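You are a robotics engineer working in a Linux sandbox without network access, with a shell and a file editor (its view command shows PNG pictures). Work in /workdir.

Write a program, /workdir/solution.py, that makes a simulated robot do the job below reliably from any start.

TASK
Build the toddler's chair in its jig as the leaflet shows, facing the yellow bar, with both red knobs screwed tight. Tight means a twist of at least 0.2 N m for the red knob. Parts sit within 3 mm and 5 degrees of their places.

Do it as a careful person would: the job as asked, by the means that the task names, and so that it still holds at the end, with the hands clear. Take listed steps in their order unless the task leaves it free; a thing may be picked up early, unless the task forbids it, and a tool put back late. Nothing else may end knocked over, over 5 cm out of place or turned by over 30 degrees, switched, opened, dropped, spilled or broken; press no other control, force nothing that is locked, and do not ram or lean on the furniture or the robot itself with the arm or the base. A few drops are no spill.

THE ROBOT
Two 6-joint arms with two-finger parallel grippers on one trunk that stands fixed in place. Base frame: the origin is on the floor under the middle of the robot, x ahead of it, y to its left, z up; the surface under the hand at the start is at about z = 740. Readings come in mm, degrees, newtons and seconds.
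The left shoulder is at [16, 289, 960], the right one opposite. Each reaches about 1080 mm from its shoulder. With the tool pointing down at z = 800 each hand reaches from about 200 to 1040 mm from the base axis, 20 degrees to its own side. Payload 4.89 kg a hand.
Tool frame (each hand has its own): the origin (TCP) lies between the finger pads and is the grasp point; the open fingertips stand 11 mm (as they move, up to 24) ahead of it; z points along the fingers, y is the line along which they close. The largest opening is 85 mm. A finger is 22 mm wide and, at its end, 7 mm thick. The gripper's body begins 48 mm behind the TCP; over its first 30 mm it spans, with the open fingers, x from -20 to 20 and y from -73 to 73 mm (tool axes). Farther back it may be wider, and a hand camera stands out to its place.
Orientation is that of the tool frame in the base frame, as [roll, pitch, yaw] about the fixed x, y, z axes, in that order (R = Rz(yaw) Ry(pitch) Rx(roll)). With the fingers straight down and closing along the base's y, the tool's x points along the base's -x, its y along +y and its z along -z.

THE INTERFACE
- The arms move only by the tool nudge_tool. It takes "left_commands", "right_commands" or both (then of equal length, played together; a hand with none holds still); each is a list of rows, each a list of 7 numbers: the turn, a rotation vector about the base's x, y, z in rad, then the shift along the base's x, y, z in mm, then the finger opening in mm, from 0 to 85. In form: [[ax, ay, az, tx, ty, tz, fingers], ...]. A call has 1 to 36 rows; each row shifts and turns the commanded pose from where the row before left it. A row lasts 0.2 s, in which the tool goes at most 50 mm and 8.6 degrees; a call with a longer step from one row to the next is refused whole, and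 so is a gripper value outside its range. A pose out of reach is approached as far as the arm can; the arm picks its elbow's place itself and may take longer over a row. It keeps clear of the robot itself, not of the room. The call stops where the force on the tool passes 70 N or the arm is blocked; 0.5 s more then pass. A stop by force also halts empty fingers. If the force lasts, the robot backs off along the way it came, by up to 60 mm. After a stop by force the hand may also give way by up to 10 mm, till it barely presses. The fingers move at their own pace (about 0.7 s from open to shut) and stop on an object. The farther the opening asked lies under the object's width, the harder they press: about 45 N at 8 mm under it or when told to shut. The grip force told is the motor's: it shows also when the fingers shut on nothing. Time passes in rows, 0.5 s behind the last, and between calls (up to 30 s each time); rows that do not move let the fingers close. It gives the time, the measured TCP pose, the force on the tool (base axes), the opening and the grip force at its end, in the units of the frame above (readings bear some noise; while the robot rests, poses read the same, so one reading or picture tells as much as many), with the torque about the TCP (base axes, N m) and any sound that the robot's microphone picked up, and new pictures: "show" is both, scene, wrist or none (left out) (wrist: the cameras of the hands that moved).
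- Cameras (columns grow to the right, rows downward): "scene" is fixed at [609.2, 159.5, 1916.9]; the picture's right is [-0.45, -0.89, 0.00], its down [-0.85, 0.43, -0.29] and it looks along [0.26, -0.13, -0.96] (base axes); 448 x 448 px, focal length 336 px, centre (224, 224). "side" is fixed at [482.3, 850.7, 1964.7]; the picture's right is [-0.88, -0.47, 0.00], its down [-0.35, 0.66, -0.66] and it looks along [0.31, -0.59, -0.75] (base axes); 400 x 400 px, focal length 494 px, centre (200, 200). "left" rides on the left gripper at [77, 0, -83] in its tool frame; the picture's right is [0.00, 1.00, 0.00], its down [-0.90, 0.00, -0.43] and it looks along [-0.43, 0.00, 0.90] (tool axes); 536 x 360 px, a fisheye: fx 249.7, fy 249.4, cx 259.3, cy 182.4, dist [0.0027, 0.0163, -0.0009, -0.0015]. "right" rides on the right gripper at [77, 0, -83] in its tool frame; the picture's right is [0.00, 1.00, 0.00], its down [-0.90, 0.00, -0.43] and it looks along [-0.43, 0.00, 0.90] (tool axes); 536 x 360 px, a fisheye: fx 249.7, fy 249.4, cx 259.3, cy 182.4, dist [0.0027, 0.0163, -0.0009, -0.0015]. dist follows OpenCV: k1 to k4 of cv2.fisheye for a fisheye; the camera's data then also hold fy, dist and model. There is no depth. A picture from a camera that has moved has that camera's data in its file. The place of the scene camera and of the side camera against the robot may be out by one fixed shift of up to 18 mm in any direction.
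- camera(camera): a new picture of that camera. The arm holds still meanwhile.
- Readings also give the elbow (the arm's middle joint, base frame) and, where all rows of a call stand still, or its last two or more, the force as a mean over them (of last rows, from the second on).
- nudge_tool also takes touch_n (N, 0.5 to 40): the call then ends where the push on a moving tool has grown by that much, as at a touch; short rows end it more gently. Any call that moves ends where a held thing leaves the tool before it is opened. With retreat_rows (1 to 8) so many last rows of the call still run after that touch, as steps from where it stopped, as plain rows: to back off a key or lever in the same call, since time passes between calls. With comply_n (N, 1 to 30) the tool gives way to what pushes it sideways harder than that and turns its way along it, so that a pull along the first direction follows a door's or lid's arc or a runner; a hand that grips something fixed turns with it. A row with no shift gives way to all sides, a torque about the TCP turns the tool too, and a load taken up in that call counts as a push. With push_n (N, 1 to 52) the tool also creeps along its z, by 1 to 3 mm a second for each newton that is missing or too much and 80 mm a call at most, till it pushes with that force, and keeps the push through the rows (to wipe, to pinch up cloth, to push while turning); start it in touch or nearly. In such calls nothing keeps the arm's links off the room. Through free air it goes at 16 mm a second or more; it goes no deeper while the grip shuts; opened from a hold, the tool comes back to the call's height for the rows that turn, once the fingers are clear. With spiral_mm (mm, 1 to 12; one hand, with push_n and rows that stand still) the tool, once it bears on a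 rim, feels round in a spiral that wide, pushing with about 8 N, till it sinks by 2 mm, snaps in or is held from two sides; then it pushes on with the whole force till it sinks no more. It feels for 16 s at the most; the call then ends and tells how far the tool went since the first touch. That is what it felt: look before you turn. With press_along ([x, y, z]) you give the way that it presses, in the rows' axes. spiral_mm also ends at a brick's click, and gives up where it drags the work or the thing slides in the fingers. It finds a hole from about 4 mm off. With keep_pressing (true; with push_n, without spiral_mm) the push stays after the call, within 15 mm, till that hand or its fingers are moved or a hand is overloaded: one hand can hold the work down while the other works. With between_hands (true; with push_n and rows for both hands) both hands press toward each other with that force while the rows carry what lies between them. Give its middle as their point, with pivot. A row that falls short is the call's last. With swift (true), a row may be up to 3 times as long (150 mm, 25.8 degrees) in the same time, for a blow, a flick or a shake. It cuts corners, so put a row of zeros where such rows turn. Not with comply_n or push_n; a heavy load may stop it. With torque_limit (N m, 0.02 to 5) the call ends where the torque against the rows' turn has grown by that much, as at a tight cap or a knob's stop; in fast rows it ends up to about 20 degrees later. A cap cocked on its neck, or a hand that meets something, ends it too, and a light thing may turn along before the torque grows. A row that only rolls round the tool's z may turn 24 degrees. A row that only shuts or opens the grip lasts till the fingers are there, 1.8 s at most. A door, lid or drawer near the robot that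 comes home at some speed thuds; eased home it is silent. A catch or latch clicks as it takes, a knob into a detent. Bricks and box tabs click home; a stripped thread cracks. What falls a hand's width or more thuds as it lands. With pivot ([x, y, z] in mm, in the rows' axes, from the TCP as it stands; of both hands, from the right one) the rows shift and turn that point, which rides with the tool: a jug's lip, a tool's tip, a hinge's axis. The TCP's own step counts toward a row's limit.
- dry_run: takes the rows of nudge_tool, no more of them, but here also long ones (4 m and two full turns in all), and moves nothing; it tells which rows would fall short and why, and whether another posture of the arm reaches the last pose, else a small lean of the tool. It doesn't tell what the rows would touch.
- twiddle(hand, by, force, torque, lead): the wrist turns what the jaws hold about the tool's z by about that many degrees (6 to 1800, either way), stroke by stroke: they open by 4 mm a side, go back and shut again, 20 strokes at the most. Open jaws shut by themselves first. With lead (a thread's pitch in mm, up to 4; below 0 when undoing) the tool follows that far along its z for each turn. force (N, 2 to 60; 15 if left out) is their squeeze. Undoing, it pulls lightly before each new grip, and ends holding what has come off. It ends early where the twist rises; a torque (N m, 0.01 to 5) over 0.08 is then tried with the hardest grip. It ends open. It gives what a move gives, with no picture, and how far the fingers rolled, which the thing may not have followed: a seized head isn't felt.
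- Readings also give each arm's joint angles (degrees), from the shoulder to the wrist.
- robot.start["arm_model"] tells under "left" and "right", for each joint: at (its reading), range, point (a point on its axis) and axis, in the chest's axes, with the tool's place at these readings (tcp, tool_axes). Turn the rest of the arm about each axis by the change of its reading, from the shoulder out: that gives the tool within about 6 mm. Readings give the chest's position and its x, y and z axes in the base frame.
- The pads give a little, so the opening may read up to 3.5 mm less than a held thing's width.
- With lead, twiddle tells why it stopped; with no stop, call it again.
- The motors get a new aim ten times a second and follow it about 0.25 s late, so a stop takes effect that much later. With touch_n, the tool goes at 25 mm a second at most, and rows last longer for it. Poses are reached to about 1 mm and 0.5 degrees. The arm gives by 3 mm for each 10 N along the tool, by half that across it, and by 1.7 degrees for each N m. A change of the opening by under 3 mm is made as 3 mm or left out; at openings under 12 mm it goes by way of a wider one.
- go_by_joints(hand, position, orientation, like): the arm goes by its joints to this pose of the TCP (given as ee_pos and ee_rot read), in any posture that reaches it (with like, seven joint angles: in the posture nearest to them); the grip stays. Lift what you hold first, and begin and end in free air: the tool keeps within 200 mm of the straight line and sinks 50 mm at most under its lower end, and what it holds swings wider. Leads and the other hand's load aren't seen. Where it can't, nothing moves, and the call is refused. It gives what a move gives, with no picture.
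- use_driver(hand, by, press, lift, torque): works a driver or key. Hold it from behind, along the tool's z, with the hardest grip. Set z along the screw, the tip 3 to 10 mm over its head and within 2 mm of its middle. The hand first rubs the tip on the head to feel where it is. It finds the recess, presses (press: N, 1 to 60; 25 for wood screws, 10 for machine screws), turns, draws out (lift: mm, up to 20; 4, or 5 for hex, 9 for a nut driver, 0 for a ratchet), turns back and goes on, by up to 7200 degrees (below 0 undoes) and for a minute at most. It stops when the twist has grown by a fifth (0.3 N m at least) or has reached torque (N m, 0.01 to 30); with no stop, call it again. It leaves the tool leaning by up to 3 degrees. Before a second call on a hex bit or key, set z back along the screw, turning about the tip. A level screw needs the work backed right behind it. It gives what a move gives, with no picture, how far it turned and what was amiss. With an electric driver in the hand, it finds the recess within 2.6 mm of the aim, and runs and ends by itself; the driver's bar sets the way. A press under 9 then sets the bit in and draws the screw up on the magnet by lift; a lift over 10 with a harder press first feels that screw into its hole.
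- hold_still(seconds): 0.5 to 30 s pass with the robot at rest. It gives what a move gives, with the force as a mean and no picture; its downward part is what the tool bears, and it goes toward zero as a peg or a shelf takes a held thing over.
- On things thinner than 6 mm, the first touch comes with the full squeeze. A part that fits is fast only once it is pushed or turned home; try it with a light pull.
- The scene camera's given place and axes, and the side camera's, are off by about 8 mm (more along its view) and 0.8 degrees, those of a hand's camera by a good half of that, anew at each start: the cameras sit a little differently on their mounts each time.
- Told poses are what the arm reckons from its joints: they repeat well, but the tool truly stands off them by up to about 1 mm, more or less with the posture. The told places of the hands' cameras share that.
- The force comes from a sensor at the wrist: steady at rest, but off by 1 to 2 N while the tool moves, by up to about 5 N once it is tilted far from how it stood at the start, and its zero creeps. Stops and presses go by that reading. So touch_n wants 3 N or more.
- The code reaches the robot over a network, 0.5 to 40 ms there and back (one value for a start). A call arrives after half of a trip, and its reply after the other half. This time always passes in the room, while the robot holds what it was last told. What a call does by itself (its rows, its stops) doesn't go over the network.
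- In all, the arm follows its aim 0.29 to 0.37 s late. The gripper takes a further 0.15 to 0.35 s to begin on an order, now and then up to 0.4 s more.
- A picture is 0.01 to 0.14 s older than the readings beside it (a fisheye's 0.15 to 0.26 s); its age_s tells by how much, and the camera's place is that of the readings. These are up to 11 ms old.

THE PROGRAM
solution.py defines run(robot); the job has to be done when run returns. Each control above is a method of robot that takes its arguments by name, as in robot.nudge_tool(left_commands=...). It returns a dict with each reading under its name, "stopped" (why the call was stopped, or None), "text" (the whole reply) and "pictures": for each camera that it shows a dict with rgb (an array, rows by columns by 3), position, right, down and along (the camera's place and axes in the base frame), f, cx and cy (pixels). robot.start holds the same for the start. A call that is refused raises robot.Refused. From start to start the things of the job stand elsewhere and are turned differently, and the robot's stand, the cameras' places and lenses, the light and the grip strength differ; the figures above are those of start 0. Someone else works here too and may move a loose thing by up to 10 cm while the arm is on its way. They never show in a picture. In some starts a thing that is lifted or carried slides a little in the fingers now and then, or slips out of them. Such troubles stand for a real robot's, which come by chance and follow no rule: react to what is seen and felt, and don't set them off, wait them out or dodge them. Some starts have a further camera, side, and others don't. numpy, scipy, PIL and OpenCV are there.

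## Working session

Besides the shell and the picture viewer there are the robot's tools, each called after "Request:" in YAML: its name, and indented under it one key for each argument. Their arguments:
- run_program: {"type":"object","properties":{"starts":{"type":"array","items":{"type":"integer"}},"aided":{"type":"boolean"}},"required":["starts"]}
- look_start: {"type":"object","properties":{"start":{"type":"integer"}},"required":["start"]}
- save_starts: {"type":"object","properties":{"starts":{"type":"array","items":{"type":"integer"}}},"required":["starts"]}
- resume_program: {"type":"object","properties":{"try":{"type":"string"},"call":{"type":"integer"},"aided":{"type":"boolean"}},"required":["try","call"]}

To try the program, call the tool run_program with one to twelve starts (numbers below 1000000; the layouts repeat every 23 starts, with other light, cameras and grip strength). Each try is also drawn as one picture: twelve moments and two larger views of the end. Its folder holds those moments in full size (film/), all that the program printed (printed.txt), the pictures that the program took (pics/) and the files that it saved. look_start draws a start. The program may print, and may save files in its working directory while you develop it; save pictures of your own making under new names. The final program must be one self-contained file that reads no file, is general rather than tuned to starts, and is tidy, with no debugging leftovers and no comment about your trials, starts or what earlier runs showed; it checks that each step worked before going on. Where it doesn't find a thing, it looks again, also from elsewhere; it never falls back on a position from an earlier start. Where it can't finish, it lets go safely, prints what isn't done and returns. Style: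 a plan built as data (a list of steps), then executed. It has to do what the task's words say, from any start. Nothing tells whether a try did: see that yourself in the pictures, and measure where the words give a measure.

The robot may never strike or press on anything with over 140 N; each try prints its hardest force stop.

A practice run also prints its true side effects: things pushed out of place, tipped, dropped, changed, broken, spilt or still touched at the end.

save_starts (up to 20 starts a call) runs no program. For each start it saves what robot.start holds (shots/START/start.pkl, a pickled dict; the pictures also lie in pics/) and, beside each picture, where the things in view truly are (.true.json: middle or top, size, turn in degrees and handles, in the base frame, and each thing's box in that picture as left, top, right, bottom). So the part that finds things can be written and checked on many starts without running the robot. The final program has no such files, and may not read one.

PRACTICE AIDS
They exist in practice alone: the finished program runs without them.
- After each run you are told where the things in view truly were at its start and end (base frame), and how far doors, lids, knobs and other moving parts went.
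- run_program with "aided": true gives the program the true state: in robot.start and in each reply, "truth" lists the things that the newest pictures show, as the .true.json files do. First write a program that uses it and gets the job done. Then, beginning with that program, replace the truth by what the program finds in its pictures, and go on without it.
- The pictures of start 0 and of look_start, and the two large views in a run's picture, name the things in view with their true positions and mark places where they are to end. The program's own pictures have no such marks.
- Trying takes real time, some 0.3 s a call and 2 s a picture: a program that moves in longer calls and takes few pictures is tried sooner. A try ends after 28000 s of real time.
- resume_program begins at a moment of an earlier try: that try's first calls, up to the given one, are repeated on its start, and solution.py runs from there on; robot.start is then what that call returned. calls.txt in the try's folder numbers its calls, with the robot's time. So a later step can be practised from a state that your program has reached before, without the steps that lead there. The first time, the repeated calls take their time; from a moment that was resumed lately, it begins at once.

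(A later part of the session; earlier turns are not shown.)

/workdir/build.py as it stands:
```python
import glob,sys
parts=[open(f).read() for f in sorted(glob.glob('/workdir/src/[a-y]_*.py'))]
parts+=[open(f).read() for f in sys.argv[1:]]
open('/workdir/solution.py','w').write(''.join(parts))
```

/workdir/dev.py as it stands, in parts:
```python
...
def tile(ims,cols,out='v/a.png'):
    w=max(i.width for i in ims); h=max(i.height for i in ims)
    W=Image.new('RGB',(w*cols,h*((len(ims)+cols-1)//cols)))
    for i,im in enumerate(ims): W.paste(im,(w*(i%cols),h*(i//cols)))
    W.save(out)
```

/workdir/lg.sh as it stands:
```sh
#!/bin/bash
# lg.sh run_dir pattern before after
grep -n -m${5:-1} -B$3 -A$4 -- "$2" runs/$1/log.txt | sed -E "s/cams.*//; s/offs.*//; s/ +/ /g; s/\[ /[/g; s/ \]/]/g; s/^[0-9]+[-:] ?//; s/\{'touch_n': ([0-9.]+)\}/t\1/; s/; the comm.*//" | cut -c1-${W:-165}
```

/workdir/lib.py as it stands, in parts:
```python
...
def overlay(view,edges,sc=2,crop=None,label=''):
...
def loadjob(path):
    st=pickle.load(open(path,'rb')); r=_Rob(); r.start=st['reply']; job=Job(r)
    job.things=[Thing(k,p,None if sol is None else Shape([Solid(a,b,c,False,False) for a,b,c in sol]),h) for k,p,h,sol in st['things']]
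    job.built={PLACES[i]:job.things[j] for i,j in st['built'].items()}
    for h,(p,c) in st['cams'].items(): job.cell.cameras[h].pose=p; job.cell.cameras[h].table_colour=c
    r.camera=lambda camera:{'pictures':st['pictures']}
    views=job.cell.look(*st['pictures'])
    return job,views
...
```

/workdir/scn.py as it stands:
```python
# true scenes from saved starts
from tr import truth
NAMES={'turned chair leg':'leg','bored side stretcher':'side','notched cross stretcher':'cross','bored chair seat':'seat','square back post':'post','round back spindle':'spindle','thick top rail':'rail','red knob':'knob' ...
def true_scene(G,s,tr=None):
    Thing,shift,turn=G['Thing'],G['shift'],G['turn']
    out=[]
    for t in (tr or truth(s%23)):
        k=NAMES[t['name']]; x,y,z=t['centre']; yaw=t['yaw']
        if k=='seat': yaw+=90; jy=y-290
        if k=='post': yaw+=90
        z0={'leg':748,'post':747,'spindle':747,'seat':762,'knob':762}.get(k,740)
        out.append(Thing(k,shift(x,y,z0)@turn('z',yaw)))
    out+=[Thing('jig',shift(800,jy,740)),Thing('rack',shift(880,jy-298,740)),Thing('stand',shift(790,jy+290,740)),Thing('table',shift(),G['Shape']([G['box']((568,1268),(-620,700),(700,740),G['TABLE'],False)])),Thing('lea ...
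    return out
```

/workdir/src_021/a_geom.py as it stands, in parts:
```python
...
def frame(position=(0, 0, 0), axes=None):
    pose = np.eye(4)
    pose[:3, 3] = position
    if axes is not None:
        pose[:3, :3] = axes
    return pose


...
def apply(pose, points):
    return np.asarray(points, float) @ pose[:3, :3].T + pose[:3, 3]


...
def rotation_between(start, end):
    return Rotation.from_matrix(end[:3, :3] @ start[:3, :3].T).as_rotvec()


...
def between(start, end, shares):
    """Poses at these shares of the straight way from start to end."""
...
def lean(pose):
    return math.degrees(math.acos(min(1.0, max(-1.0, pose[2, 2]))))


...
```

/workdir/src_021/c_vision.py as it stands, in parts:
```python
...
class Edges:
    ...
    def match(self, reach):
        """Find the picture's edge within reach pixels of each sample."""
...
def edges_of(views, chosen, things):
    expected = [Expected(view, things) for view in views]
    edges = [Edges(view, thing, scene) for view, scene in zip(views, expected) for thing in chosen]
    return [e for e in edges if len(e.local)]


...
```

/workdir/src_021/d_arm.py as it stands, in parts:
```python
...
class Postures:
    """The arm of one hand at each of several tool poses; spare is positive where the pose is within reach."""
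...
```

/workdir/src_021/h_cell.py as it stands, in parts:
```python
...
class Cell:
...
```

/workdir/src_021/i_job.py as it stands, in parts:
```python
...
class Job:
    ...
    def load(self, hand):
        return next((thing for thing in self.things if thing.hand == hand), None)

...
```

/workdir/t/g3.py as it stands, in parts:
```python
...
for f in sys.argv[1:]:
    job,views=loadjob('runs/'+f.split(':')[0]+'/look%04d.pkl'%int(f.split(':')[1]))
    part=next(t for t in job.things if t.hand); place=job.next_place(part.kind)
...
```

View /workdir/v/a.png

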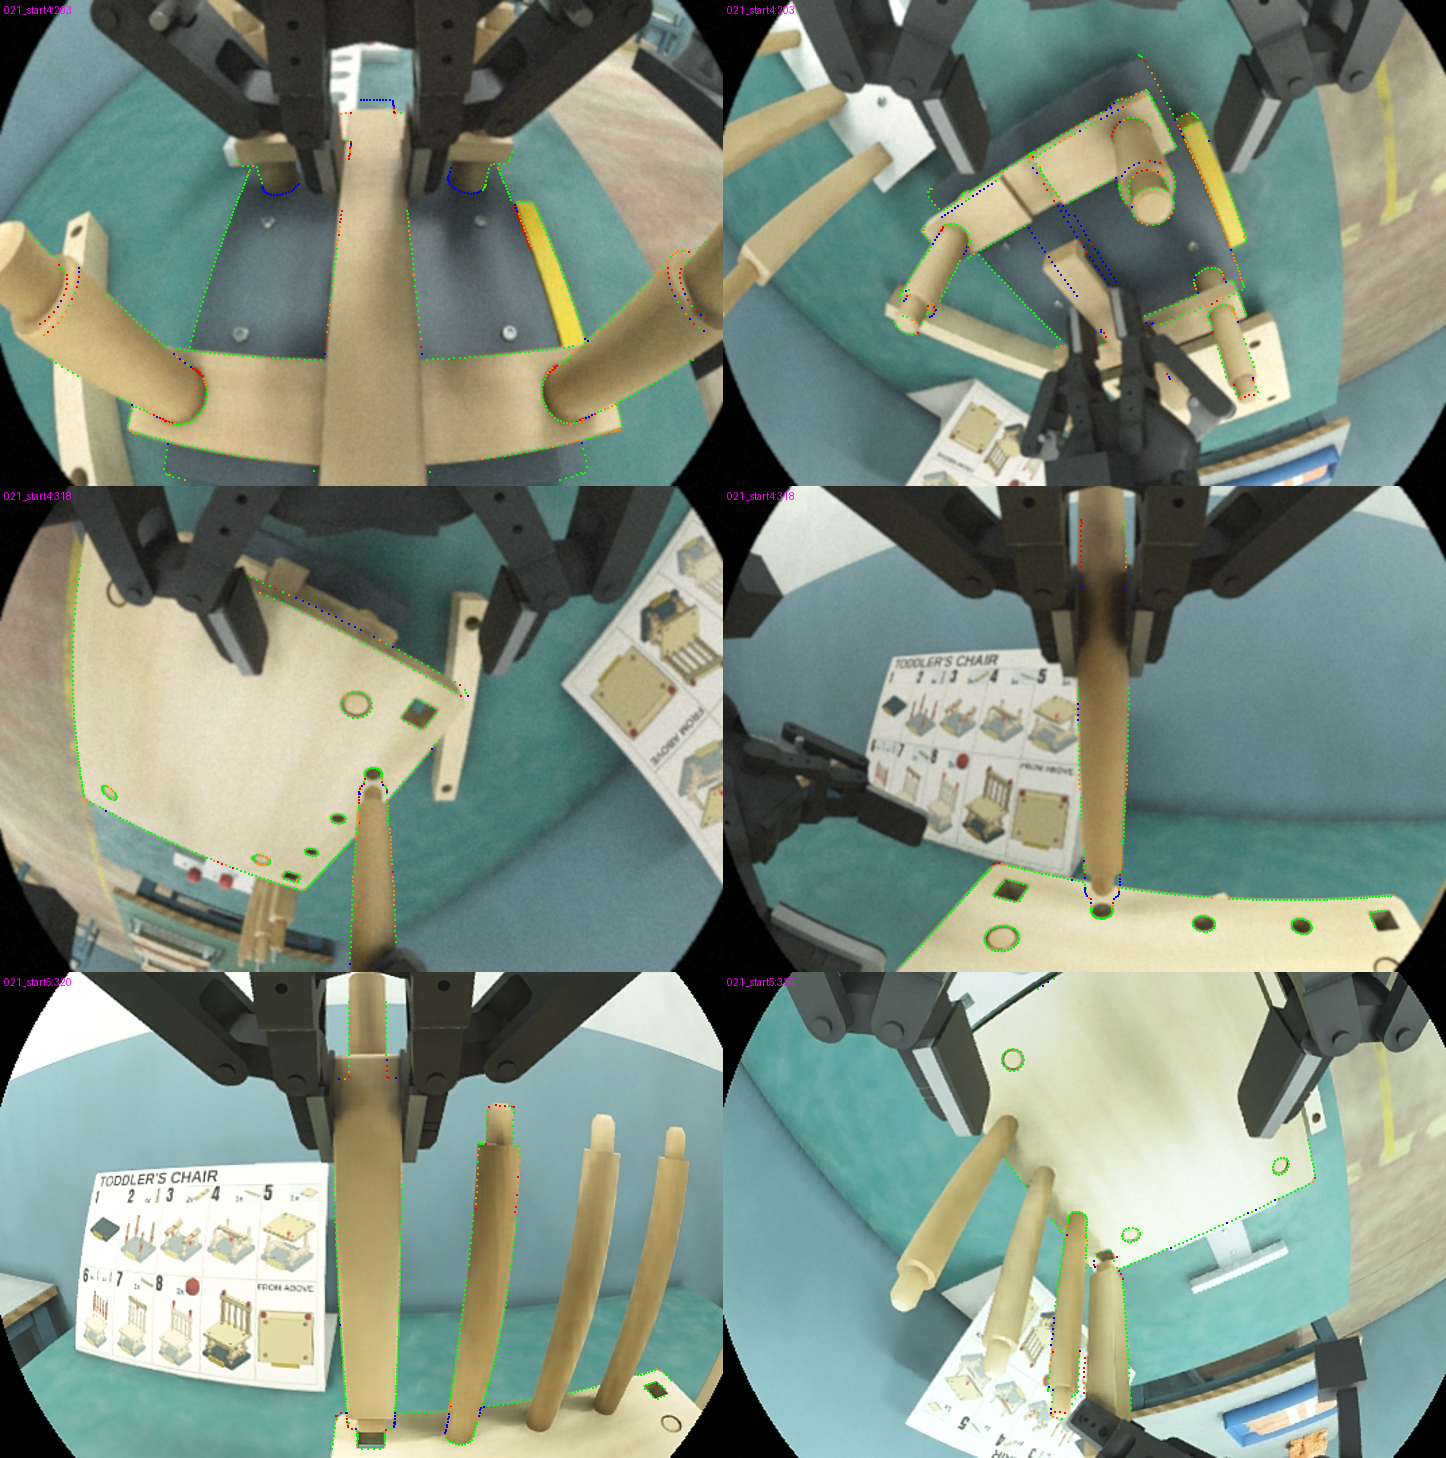

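```bash
cd /workdir && python - <<'E'
import pickle
st=pickle.load(open('runs/021_start4/look0318.pkl','rb'))
print(st['reply'].keys())
for t in st['reply']['truth']:
    if 'spindle' in t['name'] or 'cross' in t['name']: print(t)
E
W=190 ./lg.sh 021_start4 "take cross" 3 12 1; grep -n "cross" runs/021_start4/log.txt | cut -c1-170 | head -12
```

```text
dict_keys(['stopped', 'time', 'left_ee_pos', 'left_ee_rot', 'left_contact_force', 'left_ft_torque', 'left_finger_gap', 'left_finger_force', 'left_joint angles', 'left_elbow', 'right_ee_pos', 'right_ee_rot', 'right_contact_force', 'right_ft_torque', 'right_finger_gap', 'right_finger_force', 'right_joint angles', 'right_elbow', "right joints allow a turn about the tool's z of", 'chest position', 'chest axes', 'truth'])
{'name': 'notched cross stretcher', 'centre': [800.0, 50.0, 804.0], 'size': [226.0, 24.0, 16.0], 'yaw': 90.0, 'tilt': 0, 'foot_top_z': [796.0, 812.0]}
{'name': 'round back spindle', 'centre': [916.0, -255.0, 837.0], 'size': [18.0, 18.0, 180.0], 'yaw': -90.0, 'tilt': 0, 'foot_top_z': [747.0, 927.0]}
{'name': 'round back spindle', 'centre': [916.0, -317.0, 837.0], 'size': [18.0, 18.0, 180.0], 'yaw': -90.0, 'tilt': 0, 'foot_top_z': [747.0, 927.0]}
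{'name': 'round back spindle', 'centre': [901.0, 98.0, 998.0], 'size': [18.0, 18.0, 180.0], 'yaw': -90.0, 'tilt': 0, 'foot_top_z': [908.0, 1088.0]}
find knob 1 0.81 [807.8 -389.8 762.] rpy[0. 0. -0.]
search knob [807.8 -389.8 762.] rpy[0. 0. -0.]
STEP lay out the bars call 25 real 166 cpu 25 
take cross left rough score 2.1 [1032.2 399.8 740.] rpy[0. 0. 98.] way [-0.32 0.3 0.9] goal [615. -315. 740.] rpy[0. 0. 90.]
#26 77s l 1 [560.3 479.7 1120.7] rpy[179.9 9.8 179.9] dev [0. 0.1 0.] [0. 0. 0.] F [-0.9, -0.2, -0.4] T [0.05, -0.15, 0.02] g 42.5 
#27 82s l 20 [1003.9 425. 827.9] rpy[162.1 19.3 91.8] dev [-0.3 0.1 0.3] [-0.21 0.11 -0.19] F [-0.7, 0.3, 0.2] T [0.0, -0.07, 0.06] g 42.5 
look0028 ('left',)
confirm cross True 0.95/184 [1032.4 399.6 740.] rpy[0. 0. 98.]
#29 83s l 3 [1010.8 418.7 809.6] rpy[161.9 18.9 92.2] dev [0. 0. -0.] [0.19 -0.07 0.26] F [-0.8, -0.3, 0.4] T [0.07, -0.09, 0.08] g 42.5 
#30 86s l 10 t7 [1024.2 406.5 774.] rpy[162.2 19.3 91.8] dev [0.6 -0.2 0.3] [-0.22 0.2 -0.24] F [-0.8, 0.4, 0.6] T [0.0, -0.04, 0.06] g 42.5 
#31 87s l 2 [1024. 406.6 771.5] rpy[162.2 19.3 91.8] dev [0.4 -0.1 1.3] [-0.22 0.2 -0.24] F [-0.6, 0.3, 3.2] T [-0.06, 0.06, 0.05] g 42.5 
#32 88s l 1 [1024. 406.8 772.1] rpy[162.3 19.2 91.7] dev [0.4 0.1 1.9] [-0.12 0.3 -0.37] F [-1.6, -0.4, 5.4] T [0.08, -0.01, 0.01] g 25.9 
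#33 90s l 7 [1023.8 406.5 820.4] rpy[162.3 19.4 91.8] dev [0.2 -0.2 0.2] [-0.32 0.29 -0.27] F [-0.7, 0.1, -0.7] T [-0.02, -0.06, 0.02] g 24.5 
#34 92s l 7 [954.1 406.5 859.8] rpy[162.3 19.3 91.8] dev [0.3 0. -0.6] [0.1 0. 0.] F [-0.5, 0.2, -0.6] T [-0.01, -0.06, 0.04] g 24.5 
#36 102s l 46 [614.9 -306.4 803.5] rpy[179.8 20. 90.] dev [-0.1 0.3 0.7] [0. -0.19 0.07] F [-0.4, 0.9, -0.7] T [-0.13, -0.03, 0.07] g 24.5 
#37 108s l 24 t3.5 [614.8 -306.9 774.8] rpy[180. 19.9 90.1] dev [-0.2 -0.2 6.] [0.1 0. 0.1] F [-0.2, -0.2, 0.1] T [0.11, -0.07, 0.04] g 24.5 stopped in row 24 (left hand): the force on the t
46:  find cross 4 0.88 [1032.2  399.8  740. ] rpy[ 0.  0. 98.]
47:  search cross [1032.2  399.8  740. ] rpy[ 0.  0. 98.]
55:  take cross left rough score 2.1 [1032.2  399.8  740. ] rpy[ 0.  0. 98.] way [-0.32  0.3   0.9 ] goal [ 615. -315.  740.] rpy[ 0.  0. 90.]
59:  confirm cross True 0.95/184 [1032.4  399.6  740. ] rpy[ 0.  0. 98.]
71:  confirm cross True 0.62/170 [ 615.2 -310.9  740. ] rpy[ 0.   0.  89.2]
259:STEP fit a cross call 190 real 545 cpu 62 cams ['[-0.7  2.1 -9.2] rpy[0.  0.4 0.3]', '[ 1.7 -2.2  0.7] rpy[-0.1  0.5  0.3]']
260:  take cross left  score 6.1 [ 615.2 -310.9  740. ] rpy[ 0.   0.  89.2] way [0.   0.26 0.97] goal [800.1  50.8 796. ] rpy[ 0.   0.  89.9]
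265:  confirm cross True 0.62/171 [ 615.1 -309.8  740. ] rpy[ 0.   0.  89.3]
275:  gauge cross ['0.45/195', '0.45/188'] vs home [ 7.   0.6 23. ] rpy[ 0.1 -7.3 -0.4] hold [10.2 -0.8 34.3] rpy[-179.7   22.5    0.4] offs [array([-0.4, -0.6,  0.3]), a
278:  gauge cross ['0.56/198', '0.52/213'] vs home [ 7.4 -0.8 33.1] rpy[-0.   5.5 -0. ] hold [14.9 -0.2 28.6] rpy[180.   17.   -0.1] offs [array([-0.1, -0.5,  0.3]), arra
281:  gauge cross ['0.59/206', '0.47/185'] vs home [18.3  0.4 28.5] rpy[-0.2 -4.3  1.3] hold [33.7 -0.2 24.5] rpy[179.5  21.3  -0.9] offs [array([-0.2, -0.4,  0.3]), arra
284:  gauge cross ['0.63/216', '0.63/211'] vs home [11.3 -0.1 32. ] rpy[ 0.3  6.8 -1.1] hold [42.7 -0.6 19.3] rpy[-179.9   14.3    0.1] offs [array([-0.1,  0.2,  0.1]), a
```

```bash
cd /workdir && cat > tr.py <<'E'
import pickle,sys,glob
run,name=sys.argv[1:3]; a,b=(int(x) for x in sys.argv[3:5]) if len(sys.argv)>3 else (0,9999)
last=None
for f in sorted(glob.glob(f'runs/{run}/look*.pkl')):
    n=int(f[-8:-4])
    if a<=n<=b:
        st=pickle.load(open(f,'rb'))
        s=' '.join('%s y%d t%d'%([int(c) for c in t['centre']],t['yaw'],t['tilt']) for t in st['reply'].get('truth',[]) if name in t['name'])
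        if s!=last and s: print(n,s)
        last=s or last
E
python tr.py 021_start4 cross 0 215; sed -n 66,72p runs/021_start4/log.txt | cut -c1-200; sed -n 260,272p runs/021_start4/log.txt | cut -c1-200; ls runs/021_start4 | head -30
```

```text
5 [1031, 398, 748] y98 t0
40 [615, -246, 748] y89 t0
203 [800, 114, 834] y90 t0
206 [801, 109, 833] y90 t8
209 [799, 100, 835] y90 t2
212 [800, 83, 834] y89 t6
    #36 102s l 46  [ 614.9 -306.4  803.5] rpy[179.8  20.   90. ] dev [-0.1  0.3  0.7] [ 0.   -0.19  0.07] F [-0.4, 0.9, -0.7] T [-0.13, -0.03, 0.07] g 24.5  
    #37 108s l 24 {'touch_n': 3.5} [ 614.8 -306.9  774.8] rpy[180.   19.9  90.1] dev [-0.2 -0.2  6. ] [0.1 0.  0.1] F [-0.2, -0.2, 0.1] T [0.11, -0.07, 0.04] g 24.5 stopped in row 24 (left hand): the 
    #38 109s l 1  [ 614.8 -306.9  774.8] rpy[180.   19.9  90.1] dev [0. 0. 0.] [0. 0. 0.] F [0.0, -0.2, -0.2] T [0.03, -0.02, 0.06] g 42.5  
    #39 111s l 7  [ 614.9 -286.2  831.2] rpy[180.   19.9  90.1] dev [ 0.1  0.3 -0. ] [0. 0. 0.] F [-0.1, 0.2, -0.8] T [-0.04, -0.02, 0.05] g 42.5  
    look0040 ('left',)
  confirm cross True 0.62/170 [ 615.2 -310.9  740. ] rpy[ 0.   0.  89.2]
  take rail left  score 3.3 [1046.4   18.3  740. ] rpy[  0.    0.  173.1] way [-0.5   0.06  0.87] goal [995. 105. 740.] rpy[  0.   0. 120.]
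  take cross left  score 6.1 [ 615.2 -310.9  740. ] rpy[ 0.   0.  89.2] way [0.   0.26 0.97] goal [800.1  50.8 796. ] rpy[ 0.   0.  89.9]
    #191 449s r 25  [ 559.7 -479.8 1120.3] rpy[179.9  10.3 179.9] dev [-0.3  0.2  0.3] [ 0.1  -0.3  -0.08] F [-0.2, 1.2, 0.6] T [-0.14, -0.01, 0.0] g 85.3  
    #192 450s l 1  [670.8 -34.2 865.2] rpy[180.   45.1 179.9] dev [ 0.   0.  -0.1] [0. 0. 0.] F [-1.1, -0.1, 0.4] T [0.06, -0.02, 0.02] g 40.0  
    #193 455s l 20  [ 615.5 -289.4  826.5] rpy[180.   15.1  89.1] dev [-0.  -0.3 -0.1] [-0.1   0.   -0.13] F [-0.2, 0.6, -0.7] T [-0.1, 0.0, 0.05] g 40.0  
    look0194 ('left',)
  confirm cross True 0.62/171 [ 615.1 -309.8  740. ] rpy[ 0.   0.  89.3]
    #195 456s l 3  [ 615.7 -292.6  807.7] rpy[-180.    15.1   89.2] dev [0.4 0.6 0.4] [-0.1   0.   -0.14] F [-0.5, 0.4, -0.8] T [-0.05, -0.07, 0.07] g 40.0  
    #196 459s l 11 {'touch_n': 7} [ 615.5 -303.4  768.9] rpy[179.9  14.7  89.5] dev [0.3 0.1 0.2] [ 0.3  -0.1   0.19] F [-0.2, 0.2, -0.1] T [-0.02, -0.02, 0.04] g 40.0  
    #197 460s l 1  [ 615.5 -303.4  769. ] rpy[179.9  14.8  89.5] dev [0.3 0.1 0.3] [ 0.2  -0.1   0.19] F [-0.7, 0.7, 2.3] T [0.24, -0.04, 0.06] g 24.1  
    #198 462s l 7  [ 615.4 -304.1  818.8] rpy[179.9  14.8  89.5] dev [ 0.2 -0.6  0.1] [ 0.2  -0.1   0.19] F [0.1, 0.1, -1.9] T [-0.07, 0.02, 0.01] g 24.1  
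    #199 468s l 26  [ 729.9   57.  1024.8] rpy[-179.9   14.7   90.1] dev [-0.2 -0.1  0.1] [0.3  0.1  0.14] F [-0.7, -0.4, -1.6] T [0.03, -0.1, 0.06] g 24.1  
    #200 471s l 13  [800.8  57.3 854.9] rpy[179.8  15.   90. ] dev [0.7 0.2 0.2] [-0.   -0.19  0.12] F [-0.6, 0.3, -1.4] T [-0.08, -0.07, 0.05] g 24.1  
    #201 478s r 27  [732.5 -66.2 888. ] rpy[180.  -60.2  60.3] dev [-0.2 -0.3  0.5] [ 0.17 -0.1   0.3 ] F [-1.6, -0.9, 0.9] T [0.0, -0.07, -0.05] g 85.3  
calls.txt
film
film.png
log.txt
look0005.pkl
look0007.pkl
look0009.pkl
look0011.pkl
look0013.pkl
look0016.pkl
look0018.pkl
look0020.pkl
look0022.pkl
look0024.pkl
look0028.pkl
look0040.pkl
look0044.pkl
look0053.pkl
look0057.pkl
look0065.pkl
look0070.pkl
look0074.pkl
look0078.pkl
look0086.pkl
look0091.pkl
look0095.pkl
look0101.pkl
look0110.pkl
look0115.pkl
look0119.pkl
```

```bash
cd /workdir && cat > t/v1.py <<'E'
from lib import *
import sys
# overlays of all things of some kinds: run:look ... -- kinds
i=sys.argv.index('--'); kinds=sys.argv[i+1:]; ims=[]
for f in sys.argv[1:i]:
    job,views=loadjob('runs/'+f.split(':')[0]+'/look%04d.pkl'%int(f.split(':')[1]))
    E=edges_of(views,[t for t in job.things if t.kind in kinds],job.things)
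    for e in E: e.match(2.5)
    ims+=[overlay(v,E,1.2,None,f) for v in views]
tile(ims,2)
E
./py t/v1.py 021_start4:28 021_start4:40 -- cross; python -c "
import pickle
for n in (28,):
    st=pickle.load(open('/workdir/runs/021_start4/look%04d.pkl'%n,'rb')); print([t for t in st['reply']['truth'] if 'cross' in t['name']])"; grep -n "^ *2[5-9]\|^ *3[0-9]" runs/021_start4/calls.txt | head -16 | cut -c1-150
```

```text
[{'name': 'notched cross stretcher', 'centre': [1031.0, 398.0, 748.0], 'size': [226.0, 24.0, 16.0], 'yaw': 98.0, 'tilt': 0, 'foot_top_z': [740.0, 756.0]}]
25:25 45.7 s nudge_tool
26:26 77.1 s nudge_tool
27:27 81.8 s nudge_tool
28:28 81.8 s camera
29:29 83.0 s nudge_tool
30:30 85.7 s nudge_tool
31:31 86.7 s nudge_tool
32:32 87.9 s nudge_tool
33:33 89.9 s nudge_tool
34:34 92.0 s nudge_tool
35:35 99.8 s nudge_tool
36:36 102.5 s nudge_tool
37:37 107.8 s nudge_tool
38:38 109.0 s nudge_tool
39:39 111.0 s nudge_tool
250:250 575.8 s nudge_toolTraceback (most recent call last):
  File "/workdir/t/v1.py", line 1, in <module>
    from lib import *
  File "/workdir/lib.py", line 5, in <module>
    import scn
  File "/workdir/scn.py", line 2, in <module>
    from tr import truth
  File "/workdir/tr.py", line 2, in <module>
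    run,name=sys.argv[1:3]; a,b=(int(x) for x in sys.argv[3:5]) if len(sys.argv)>3 else (0,9999)
                            ^^^
  File "/workdir/tr.py", line 2, in <genexpr>
    run,name=sys.argv[1:3]; a,b=(int(x) for x in sys.argv[3:5]) if len(sys.argv)>3 else (0,9999)
                                 ~~~^^^
ValueError: invalid literal for int() with base 10: '--'
```

View /workdir/v/a.png

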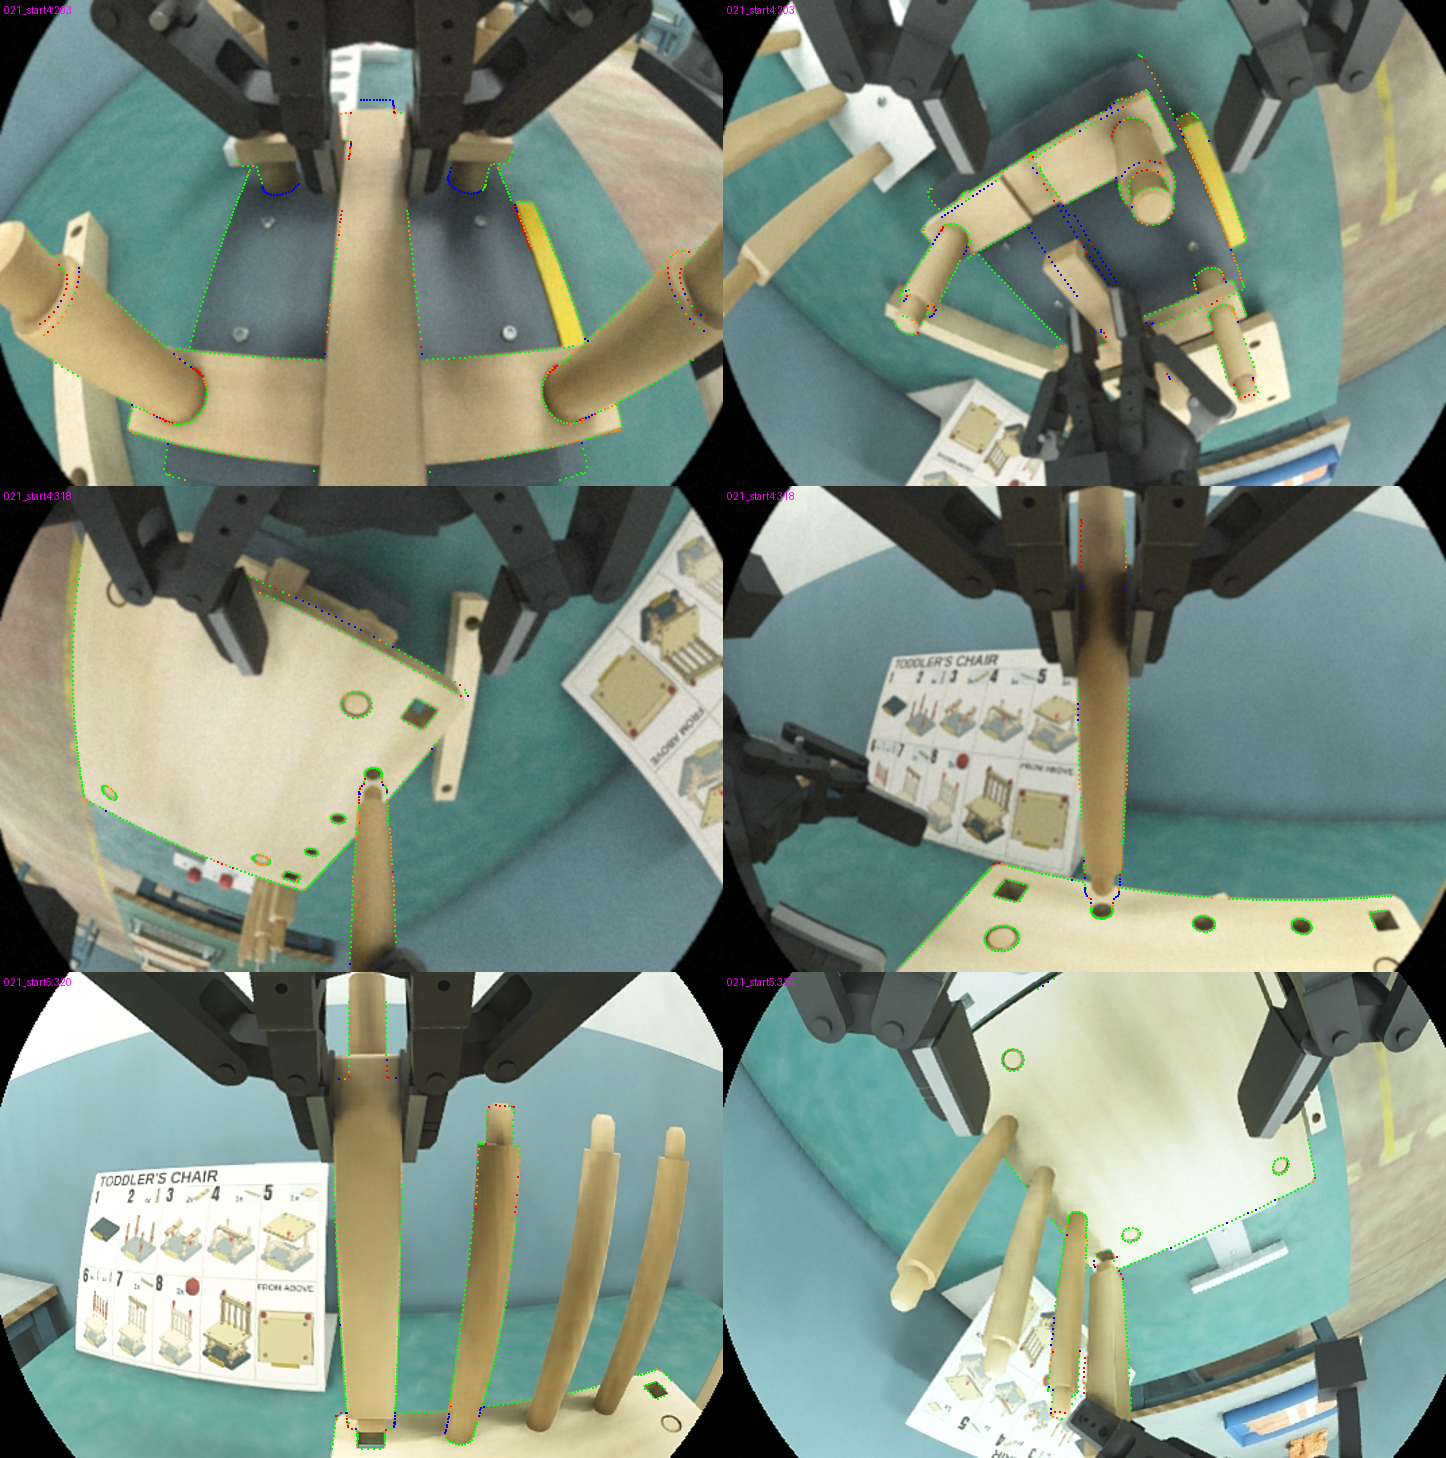

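```bash
cd /workdir && mv tr.py trk.py && cat scn.py; ls shots | head -30 | tr '\n' ' '; ls shots/0/pics
```

```text
# true scenes from saved starts
from tr import truth
NAMES={'turned chair leg':'leg','bored side stretcher':'side','notched cross stretcher':'cross','bored chair seat':'seat','square back post':'post','round back spindle':'spindle','thick top rail':'rail','red knob':'knob'}
def true_scene(G,s,tr=None):
    Thing,shift,turn=G['Thing'],G['shift'],G['turn']
    out=[]
    for t in (tr or truth(s%23)):
        k=NAMES[t['name']]; x,y,z=t['centre']; yaw=t['yaw']
        if k=='seat': yaw+=90; jy=y-290
        if k=='post': yaw+=90
        z0={'leg':748,'post':747,'spindle':747,'seat':762,'knob':762}.get(k,740)
        out.append(Thing(k,shift(x,y,z0)@turn('z',yaw)))
    out+=[Thing('jig',shift(800,jy,740)),Thing('rack',shift(880,jy-298,740)),Thing('stand',shift(790,jy+290,740)),Thing('table',shift(),G['Shape']([G['box']((568,1268),(-620,700),(700,740),G['TABLE'],False)])),Thing('leaflet',shift(1085.6,jy+385,740))]
    return out
0 1 10 11 12 13 14 15 16 17 18 19 2 20 21 22 23 24 25 26 27 28 29 3 30 31 32 33 34 35 000_left.json
000_left.png
000_left.true.json
000_right.json
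000_right.png
000_right.true.json
000_scene.json
000_scene.png
000_scene.true.json
000_side.json
000_side.png
000_side.true.json
```

```bash
cd /workdir && cat > tr.py <<'E'
import json,glob
def truth(s):
    best=[]
    for f in glob.glob(f'/workdir/shots/{s}/pics/*.true.json'):
        d=json.load(open(f)); d=d if isinstance(d,list) else d['things']
        if len(d)>len(best): best=d
    return best
E
./py t/v1.py 021_start4:28 021_start4:40 -- cross
```

```text
(no output)
```

View /workdir/v/a.png

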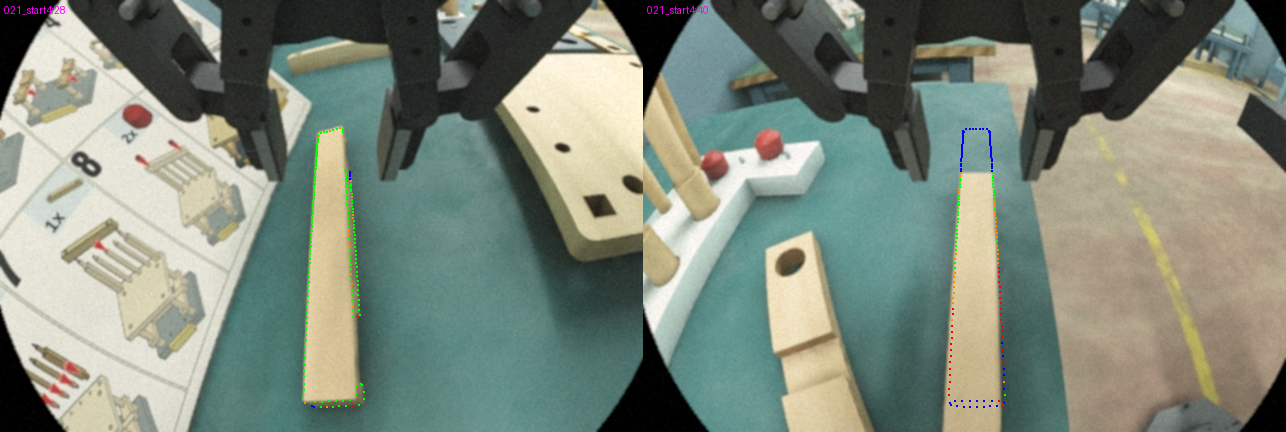

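```bash
cd /workdir && cat > t/b1.py <<'E'
from lib import *
# for the first gauge of each hold: truth against the belief
INV={v:k for k,v in scn.NAMES.items()}
MID={'leg':75,'side':8,'cross':8,'seat':8,'post':105.5,'spindle':90,'rail':17,'knob':12.5}
rows=[]
for d in sorted(glob.glob('runs/021_start*')):
    log=open(d+'/log.txt').read().split('\n'); firsts=[]; new=False; n=None
    for l in log:
        if l.startswith('  take'): new=True
        if l.startswith('    look'): n=int(l[8:12])
        if l.startswith('  gauge') : firsts.append((n,new)); new=False
    for n,new in firsts:
        f=d+'/look%04d.pkl'%n; st=pickle.load(open(f,'rb')); R=st['reply']
        k,P,h,_=next(t for t in st['things'] if t[2])
        tool=frame(R[h+'_ee_pos'],Rotation.from_euler('xyz',R[h+'_ee_rot'],degrees=True).as_matrix())
        B=tool@P; c=apply(B,(0,0,MID[k]))
        ts=[t for t in R['truth'] if t['name']==INV[k]]
        if not ts: continue
        t=min(ts,key=lambda t:np.linalg.norm(t['centre']-c))
        if np.linalg.norm(t['centre']-c)>80: continue
        e=t['centre']-c
        rows.append((f,k,new,np.array(t['centre']),t['tilt'],t['yaw']))
        if new and (np.linalg.norm(e)>3.5 or abs(t['tilt']-lean(B))>2.5): print(f[5:-4],k,e.round(0),'tilt',t['tilt'],round(lean(B)))
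pickle.dump(rows,open('v/gauges.pkl','wb')); print(len(rows),sum(r[2] for r in rows))
E
./py t/b1.py; for s in 11 15 19; do W=230 ./lg.sh 021_start$s "MISHAP the arm fell short" 3 0 1; done; W=200 ./lg.sh 021_start15 "MISHAP the seat is not" 3 0 1; python trk.py 021_start15 seat
```

```text
021_start11/look0225 seat [ 3. -1. -3.] tilt 2 0
021_start13/look0206 seat [-1.  0. -3.] tilt 1 0
021_start15/look0152 side [-0.  0. -3.] tilt 4 0
021_start15/look0181 cross [ 0.  0. -4.] tilt 2 0
021_start17/look0071 leg [ 1. -0. -3.] tilt 0 0
021_start19/look0228 seat [ 3.  0. -3.] tilt 2 0
021_start19/look0384 rail [-1.  1. -7.] tilt 4 0
021_start4/look0203 cross [-1. 63. -0.] tilt 0 0
021_start4/look0261 cross [-0. 16. -0.] tilt 0 0
021_start5/look0144 side [ 1.  0. -3.] tilt 4 0
021_start7/look0219 seat [ 2.  1. -4.] tilt 2 0
021_start8/look0214 seat [ 2. -1. -3.] tilt 2 0
021_start9/look0220 seat [ 2.  0. -3.] tilt 2 0
440 179
#303 699s r 7 [899.2 -51.3 1025.7] rpy[-179.9 50.1 -105.] dev [0.1 0.2 -0.2] [0.08 -0.09 0.14] F [-2.6, 1.2, 0.3] T [-0.07, -0.1, -0.31] g 17.2 
#304 702s l 7 [680.4 479.6 1149.7] rpy[-179.9 29.9 -179.9] dev [0.4 -0.6 -0.3] [-0.09 0.1 0.05] F [-1.6, -0.7, -1.8] T [0.1, -0.37, 0.04] g 85.3 
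#305 709s l 36 [794.2 4.3 949.] rpy[-156.7 -56.5 -32.9] dev [-11.7 51.4 21.6] [12.7 -0.16 -12.95] F [-3.0, -3.3, -2.9] T [0.26, -0.63, 0.45] g 85.3 the arm fell short 
MISHAP the arm fell short
#304 676s r 7 [898.4 -52.3 1026.] rpy[-179.9 50.2 -104.9] dev [-0.3 0.1 0.1] [0.18 -0.11 0.04] F [0.8, -0.3, -0.7] T [-0.01, 0.1, 0.04] g 17.3 
#305 679s l 7 [680.4 480.5 1150.1] rpy[179.9 30. -179.8] dev [0.4 0.8 0.1] [0.09 0. 0.25] F [0.2, 0.1, 0.0] T [-0.05, 0.06, -0.04] g 85.3 
#306 685s l 36 [794.4 3.4 949.1] rpy[-156.2 -56.4 -33.3] dev [-11. 51.4 21.7] [12.99 -0.19 -12.93] F [0.3, 0.1, 1.6] T [0.0, 0.26, -0.08] g 85.3 the arm fell short 
MISHAP the arm fell short
#187 439s r 27 [560.4 -479.8 1120.3] rpy[180. 10. 179.7] dev [0.4 0.2 0.3] [0. -0. -0.3] F [-0.2, 0.1, -0.2] T [-0.02, -0.03, 0.0] g 85.2 
#188 441s l 8 [628.7 149.7 882.3] rpy[-179.4 0. -90.] dev [0.6 0.6 0.3] [-0. 0. 0.1] F [0.8, 0.2, -0.2] T [-0.01, 0.11, 0.01] g 39.9 
#189 446s l 36 [631.5 320.3 837.3] rpy[139.1 -30.7 17.] dev [-3.1 -120.1 31.5] [39.87 0.11 -64.02] F [-1.4, 0.2, -0.8] T [-0.04, -0.21, 0.1] g 39.9 the arm fell short 
MISHAP the arm fell short
#196 437s l 15 [632.4 291.6 807.8] rpy[116.1 0.1 90.2] dev [-0.9 0.9 2.] [-0.1 0.1 0.22] F [-1.5, -1.4, 4.6] T [0.02, 0.32, 0.04] g 40.1 
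look0197 ('left',)
confirm seat False 0.12/270 [789.7 290.9 762.] rpy[0. 0. 0.8]
MISHAP the seat is not where it was
5 [790, 290, 770] y-90 t0
181 [738, 268, 770] y-84 t0
197 [739, 267, 773] y-93 t5
202 [740, 267, 770] y-93 t0
236 [811, 0, 917] y-90 t1
241 [810, 0, 896] y-90 t0
245 [810, 0, 888] y-90 t0
```

```bash
cd /workdir && cat > probe.py <<'E'


def run(robot):
    cell = Cell(robot); np.set_printoptions(suppress=True, precision=1)
    t = cell.tool("left")
    end, dev, rv = ((631.5, 320.3, 837.3, 139.1, -30.7, 17.), (-3.1, -120.1, 31.5), (39.87, 0.11, -64.02)) if t[2, 3] < 1000 else ((794.2, 4.3, 949., -156.7, -56.5, -32.9), (-11.7, 51.4, 21.6), (12.7, -0.16, -12.95))
    goal = frame(np.subtract(end[:3], dev), Rotation.from_rotvec(-np.radians(rv)).as_matrix() @ Rotation.from_euler("xyz", end[3:], degrees=True).as_matrix())
    poses = between(t, goal, np.linspace(0, 1, 31))
    rows = [[*rotation_between(a, b).tolist(), *(b - a)[:3, 3].tolist(), cell.openings["left"]] for a, b in zip(poses, poses[1:])]
    r = robot.dry_run(left_commands=rows); print({k: v for k, v in r.items() if k not in ("truth", "pictures")})
    print(Postures("left", poses).spare, cell.reply["left_joint angles"])
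    r = robot.nudge_tool(left_commands=rows); print(r["stopped"], r["text"][:900])
E
python build.py probe.py; W=200 ./lg.sh 021_start19 "MISHAP the rail does not" 42 0 1 | grep -v "^look"
```

```text
#405 920s l 3 [900.2 240.3 1121.] rpy[175.3 -58.6 -85.9] dev [-0. 0.4 -0.7] [-0.03 0.15 0.29] F [-0.8, -0.3, -2.6] T [-0.07, -0.06, 0.12] g 24.0 
#407 921s l 52 t5 [900.3 240.2 1119.3] rpy[175.4 -58.5 -86.] dev [0.1 0.3 50.1] [0.07 0.1 0.27] F [-1.3, -0.5, -0.2] T [0.0, -0.11, 0.2] g 24.0 stopped in row 7 (left hand): the force on the tool chan
#408 929s l 36 [900.4 239.8 1119.3] rpy[175.6 -58.9 -86.7] dev [0.2 -0.1 1.5] [-0.32 -0.03 -0.26] F [-0.5, 0.0, 1.5] T [-0.14, -0.09, 0.14] g 24.0 
#410 931s l 49 t6 [900.1 240. 1117.6] rpy[175.6 -58.7 -86.7] dev [-0.1 0.1 48.4] [-0.12 -0.01 -0.26] F [-1.1, 0.6, -2.4] T [-0.23, -0.08, 0.18] g 24.0 stopped in row 6 (left hand): the force on the to
#411 939s l 36 [900.4 240.1 1117.4] rpy[175.8 -58.6 -86.4] dev [0.2 0.2 1.3] [-0.01 -0.11 0.21] F [-1.6, -0.4, 3.0] T [-0.07, -0.18, 0.27] g 24.0 
insert False
#412 940s l 4 [900.7 240.2 1129.8] rpy[175.7 -58.5 -86.3] dev [0.5 0.3 -0.2] [0.08 -0.05 0.23] F [-1.8, -0.2, -3.1] T [-0.15, -0.13, 0.23] g 24.0 
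#413 945s r 18 [836.6 78.5 1117.6] rpy[-105. 0.1 -30.] dev [0.1 0.2 0.4] [0.05 0.09 0.] F [1.5, 1.9, 1.8] T [-0.27, 0.28, 0.07] g 84.9 thud
watching
gauge rail ['0.91/389', '0.73/391'] vs home [1.4 0.4 54.3] rpy[1.1 -4.9 -0.1] hold [20. -1. 91.4] rpy[178.7 63.5 179.8] 
#416 948s l 5 [900.8 240.1 1128.6] rpy[177.2 -63.6 -87.6] dev [0.3 -0.9 0.7] [-0.16 0.11 -0.02] F [-1.1, 0.1, -1.8] T [-0.03, -0.06, 0.17] g 24.0 
gauge rail ['0.80/338', '0.35/370'] vs home [-0.1 -1.4 60.4] rpy[-1.7 0.1 -0.1] hold [19.8 -2.1 91.] rpy[177. 63.6 179.9] 
#419 950s l 3 [899.3 239.9 1128.1] rpy[174.3 -63.4 -85.] dev [-0.6 -0.3 -0.2] [0.06 -0.35 -0.05] F [-0.6, 0.5, -2.9] T [-0.17, -0.03, 0.11] g 24.0 
gauge rail ['0.80/344', '0.39/387'] vs home [-0.1 0.6 59.7] rpy[0.1 -0.1 -0.] hold [20. -1.9 90.9] rpy[177.3 63.6 179.8] 
#422 953s l 3 [900.4 240.1 1127.8] rpy[174.2 -63.4 -84.9] dev [0.6 0.1 -0.5] [0.09 0.1 -0.] F [-1.6, 0.0, -2.3] T [-0.08, -0.09, 0.23] g 24.0 
#423 954s l 3 [899.5 240.5 1120.] rpy[174.3 -63.4 -85.] dev [-0.3 0.5 0.7] [0.1 0.05 -0.01] F [-1.4, 0.1, -2.2] T [-0.07, -0.08, 0.21] g 24.0 
#425 966s l 54 t5 [900. 241.6 1071.4] rpy[175.1 -64. -85.4] dev [0.2 1.6 4.6] [-0.47 -0.35 0.31] F [-0.5, 1.4, -1.0] T [-0.39, -0.12, 0.17] g 24.0 stopped in row 18 (left hand): the force on the tool 
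#426 974s l 36 [899.6 240.3 1070.3] rpy[174. -63.6 -84.9] dev [-0.2 0.3 0.4] [-0.12 0.17 -0.18] F [-0.6, 2.3, 2.3] T [-0.39, -0.24, 0.34] g 24.0 
#427 975s l 4 t6 [899.4 239.6 1069.2] rpy[174.3 -63.9 -85.2] dev [-0.4 -0.4 2.4] [-0.4 0.01 -0.21] F [-1.0, 2.8, 6.3] T [-0.55, -0.28, 0.39] g 24.0 
gauge rail ['0.85/340', '0.49/244'] vs home [-2.4 1. 8.6] rpy[1.7 5.4 0.4] hold [26.6 -1.6 88.7] rpy[178.3 58.6 179.1] 
is_at False 0.49/244 [-2.4 1. 8.6] rpy[1.7 5.4 0.4]
insert False
#430 979s l 7 [899.2 239.1 1117.3] rpy[173. -63.3 -84.2] dev [-0.6 -0.9 -1.2] [0.14 0.64 -0.37] F [-1.3, -0.5, -2.8] T [-0.11, -0.06, 0.18] g 24.0 
#431 984s r 18 [806.5 149.8 1123.1] rpy[-179.7 -59.9 -0.3] dev [-0. -0. -0.3] [0.15 0.1 -0.04] F [0.8, 4.1, 0.5] T [-0.29, 0.15, -0.51] g 84.9 
watching
gauge rail ['0.97/474', '0.30/475'] vs home [-2.3 1.1 52.1] rpy[1.4 2.7 0.3] hold [23.6 -2.3 90.7] rpy[177.2 60.8 178.9] 
#434 986s l 4 [900.3 240. 1129.6] rpy[176.9 -60.4 -87.6] dev [0.1 -0.4 0.1] [0.35 -0.28 0.28] F [-1.6, -0.8, -2.9] T [-0.08, -0.1, 0.2] g 24.0 
gauge rail ['0.95/463', '0.33/483'] vs home [-0.5 -1. 58.9] rpy[-0.2 -0.3 0.2] hold [23.3 -2. 90.9] rpy[177.5 60.7 179.1] 
#437 989s l 3 [899.3 241.1 1130.] rpy[176. -60.8 -87.3] dev [-0.4 0.5 -0.3] [-0.15 0.19 -0.31] F [-0.8, -0.5, -2.5] T [-0.05, -0.04, 0.12] g 24.0 
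#438 990s l 3 [899.7 240.6 1121.3] rpy[176.9 -60.6 -87.7] dev [-0. 0. 0.] [0.07 -0.24 0.07] F [-1.7, 0.3, -2.4] T [-0.1, -0.1, 0.22] g 24.0 
#440 1002s l 53 t5 [899.8 240.6 1071.1] rpy[177.1 -61.4 -87.8] dev [0.1 0. 2.3] [-0.72 -0.37 0.15] F [-0.8, 1.0, 2.8] T [-0.69, -0.06, 0.17] g 24.0 
gauge rail ['0.97/366', '0.39/452'] vs home [-2.9 -0.2 17.6] rpy[0.2 13.4 0.1] hold [38. -1.9 85.5] rpy[178.6 48. 179.8] 
is_at False 0.39/452 [-2.9 -0.2 17.6] rpy[0.2 13.4 0.1]
insert False
#443 1006s l 6 [899.9 240.5 1110.8] rpy[176.9 -60.6 -87.7] dev [0.2 -0.1 -0.4] [0.07 -0.24 0.07] F [-1.2, 0.4, -2.9] T [-0.16, -0.08, 0.17] g 24.0 thud
MISHAP the rail does not go in
```

Request:
resume_program:
  try: "021_start19"
  call: 188

```text
start 19: the program ran to its end; ended at 446 s after 2 calls; force stops 0; side effects: none; picture: runs/022_start19/film.png
truly, at the start (base frame, mm): turned chair leg middle [844.0, -18.0, 823.0], turned -90.0 degrees; turned chair leg middle [844.0, -84.0, 823.0], turned -90.0 degrees; turned chair leg middle [844.0, -150.0, 823.0], turned -90.0 degrees; turned chair leg middle [844.0, -216.0, 823.0], turned -90.0 degrees; bored side stretcher middle [776.0, -378.0, 748.0], turned -2.0 degrees; bored side stretcher middle [667.0, -92.0, 748.0], turned -66.0 degrees; notched cross stretcher middle [952.0, 447.0, 748.0], turned 84.0 degrees; bored chair seat middle [790.0, 440.0, 770.0], turned -90.0 degrees; square back post middle [916.0, -18.0, 852.0], turned -90.0 degrees; square back post middle [916.0, -84.0, 852.0], turned -90.0 degrees; round back spindle middle [916.0, -155.0, 837.0], turned -90.0 degrees; round back spindle middle [916.0, -217.0, 837.0], turned -90.0 degrees; round back spindle middle [916.0, -279.0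, 837.0], turned -90.0 degrees; thick top rail middle [1073.0, 147.0, 757.0], turned -69.0 degrees; red knob middle [866.0, -278.0, 774.0], turned -83.0 degrees; red knob middle [800.0, -282.0, 774.0], turned -101.0 degrees
truly, at the end (base frame, mm): turned chair leg middle [870.0, 235.0, 821.0], turned -89.0 degrees; turned chair leg middle [870.0, 65.0, 821.0], turned -90.0 degrees; turned chair leg middle [730.0, 235.0, 821.0], turned -90.0 degrees; turned chair leg middle [730.0, 65.0, 821.0], turned -89.0 degrees; bored side stretcher middle [800.0, 65.0, 804.0], turned 0.0 degrees; bored side stretcher middle [800.0, 235.0, 804.0], turned 0.0 degrees; notched cross stretcher middle [800.0, 150.0, 804.0], turned 90.0 degrees; bored chair seat middle [790.0, 440.0, 770.0], turned -90.0 degrees; square back post middle [916.0, -18.0, 852.0], turned -90.0 degrees; square back post middle [916.0, -84.0, 852.0], turned -90.0 degrees; round back spindle middle [916.0, -155.0, 837.0], turned -90.0 degrees; round back spindle middle [916.0, -217.0, 837.0], turned -90.0 degrees; round back spindle middle [916.0, -279.0, 837.0], turned -90.0 degrees; thick top rail middle [1073.0, 147.0, 757.0], turned -69.0 degrees; red knob middle [866.0, -278.0, 774.0], turned -83.0 degrees; red knob middle [800.0, -282.0, 774.0], turned -101.0 degrees
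{'stopped': None, 'text': 'left hand would fall short: row 18, 19, 20, 21, 22, 23, 24, 25, 26, 27, 28, 29, 30 (row 18: joint 6 at its end (1 is at the shoulder); short by 4.0 mm and 3.0 degrees; another posture of the arm reaches the last pose)', 'left hand would fall short': 'row 18, 19, 20, 21, 22, 23, 24, 25, 26, 27, 28, 29, 30 (row 18: joint 6 at its end (1 is at the shoulder); short by 4.0 mm and 3.0 degrees; another posture of the arm reaches the last pose)'}
[194.4 185.4 176.2 167.  157.5 147.8 137.7 127.3 116.4 104.9  92.9  80.1
  66.6  52.2  36.9  20.6   3.3 -15.  -34.2 -17.8   2.9  23.8  26.5  25.6
  25.6  26.2  27.3  28.8  30.6  32.7  35.1] [13.2, 26.1, 0.0, 97.7, 124.4, 90.1, 103.1]
None time: 445.6
left_ee_pos: [631.1, 320.3, 837.8]
left_ee_rot: [138.9, -31.1, 17.0]
left_contact_force: [0.0, -0.2, -1.0]
left_ft_torque: [-0.04, -0.1, 0.05]
left_finger_gap: 39.9
left_finger_force: 0.1
left_joint angles: [-21.2, 31.0, 0.0, 133.2, 192.1, 46.9, 175.1]
left_elbow: [267.0, 493.0, 1324.0]
left hand out of reach, approached as far as the arm can: row 18 (row 18: joint 6 at its end (1 is at the shoulder); short by 4.0 mm and 3.0 degrees)
right_ee_pos: [560.4, -479.7, 1120.2]
right_ee_rot: [-180.0, 10.0, 179.7]
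right_contact_force: [0.0, -0.1, -0.2]
right_ft_torque: [0.02, 0.0, 0.01]
right_finger_gap: 85.2
right_finger_force: 0.1
right_joint angles: [-24.2, -6.3, 0.0, 102.1, 105.0, 86.0, -23.6]
right_elbow: [20.9, -395.1, 1382.0]
left joints allow a turn about the tool's z of: [350.0, 0.0]
chest position: [-0.0, -0.1, 960.2]
chest axes: [[1.0, 0.0, 0.0], [0.0, 1.0, 0.0], [0.0, 0.0
```

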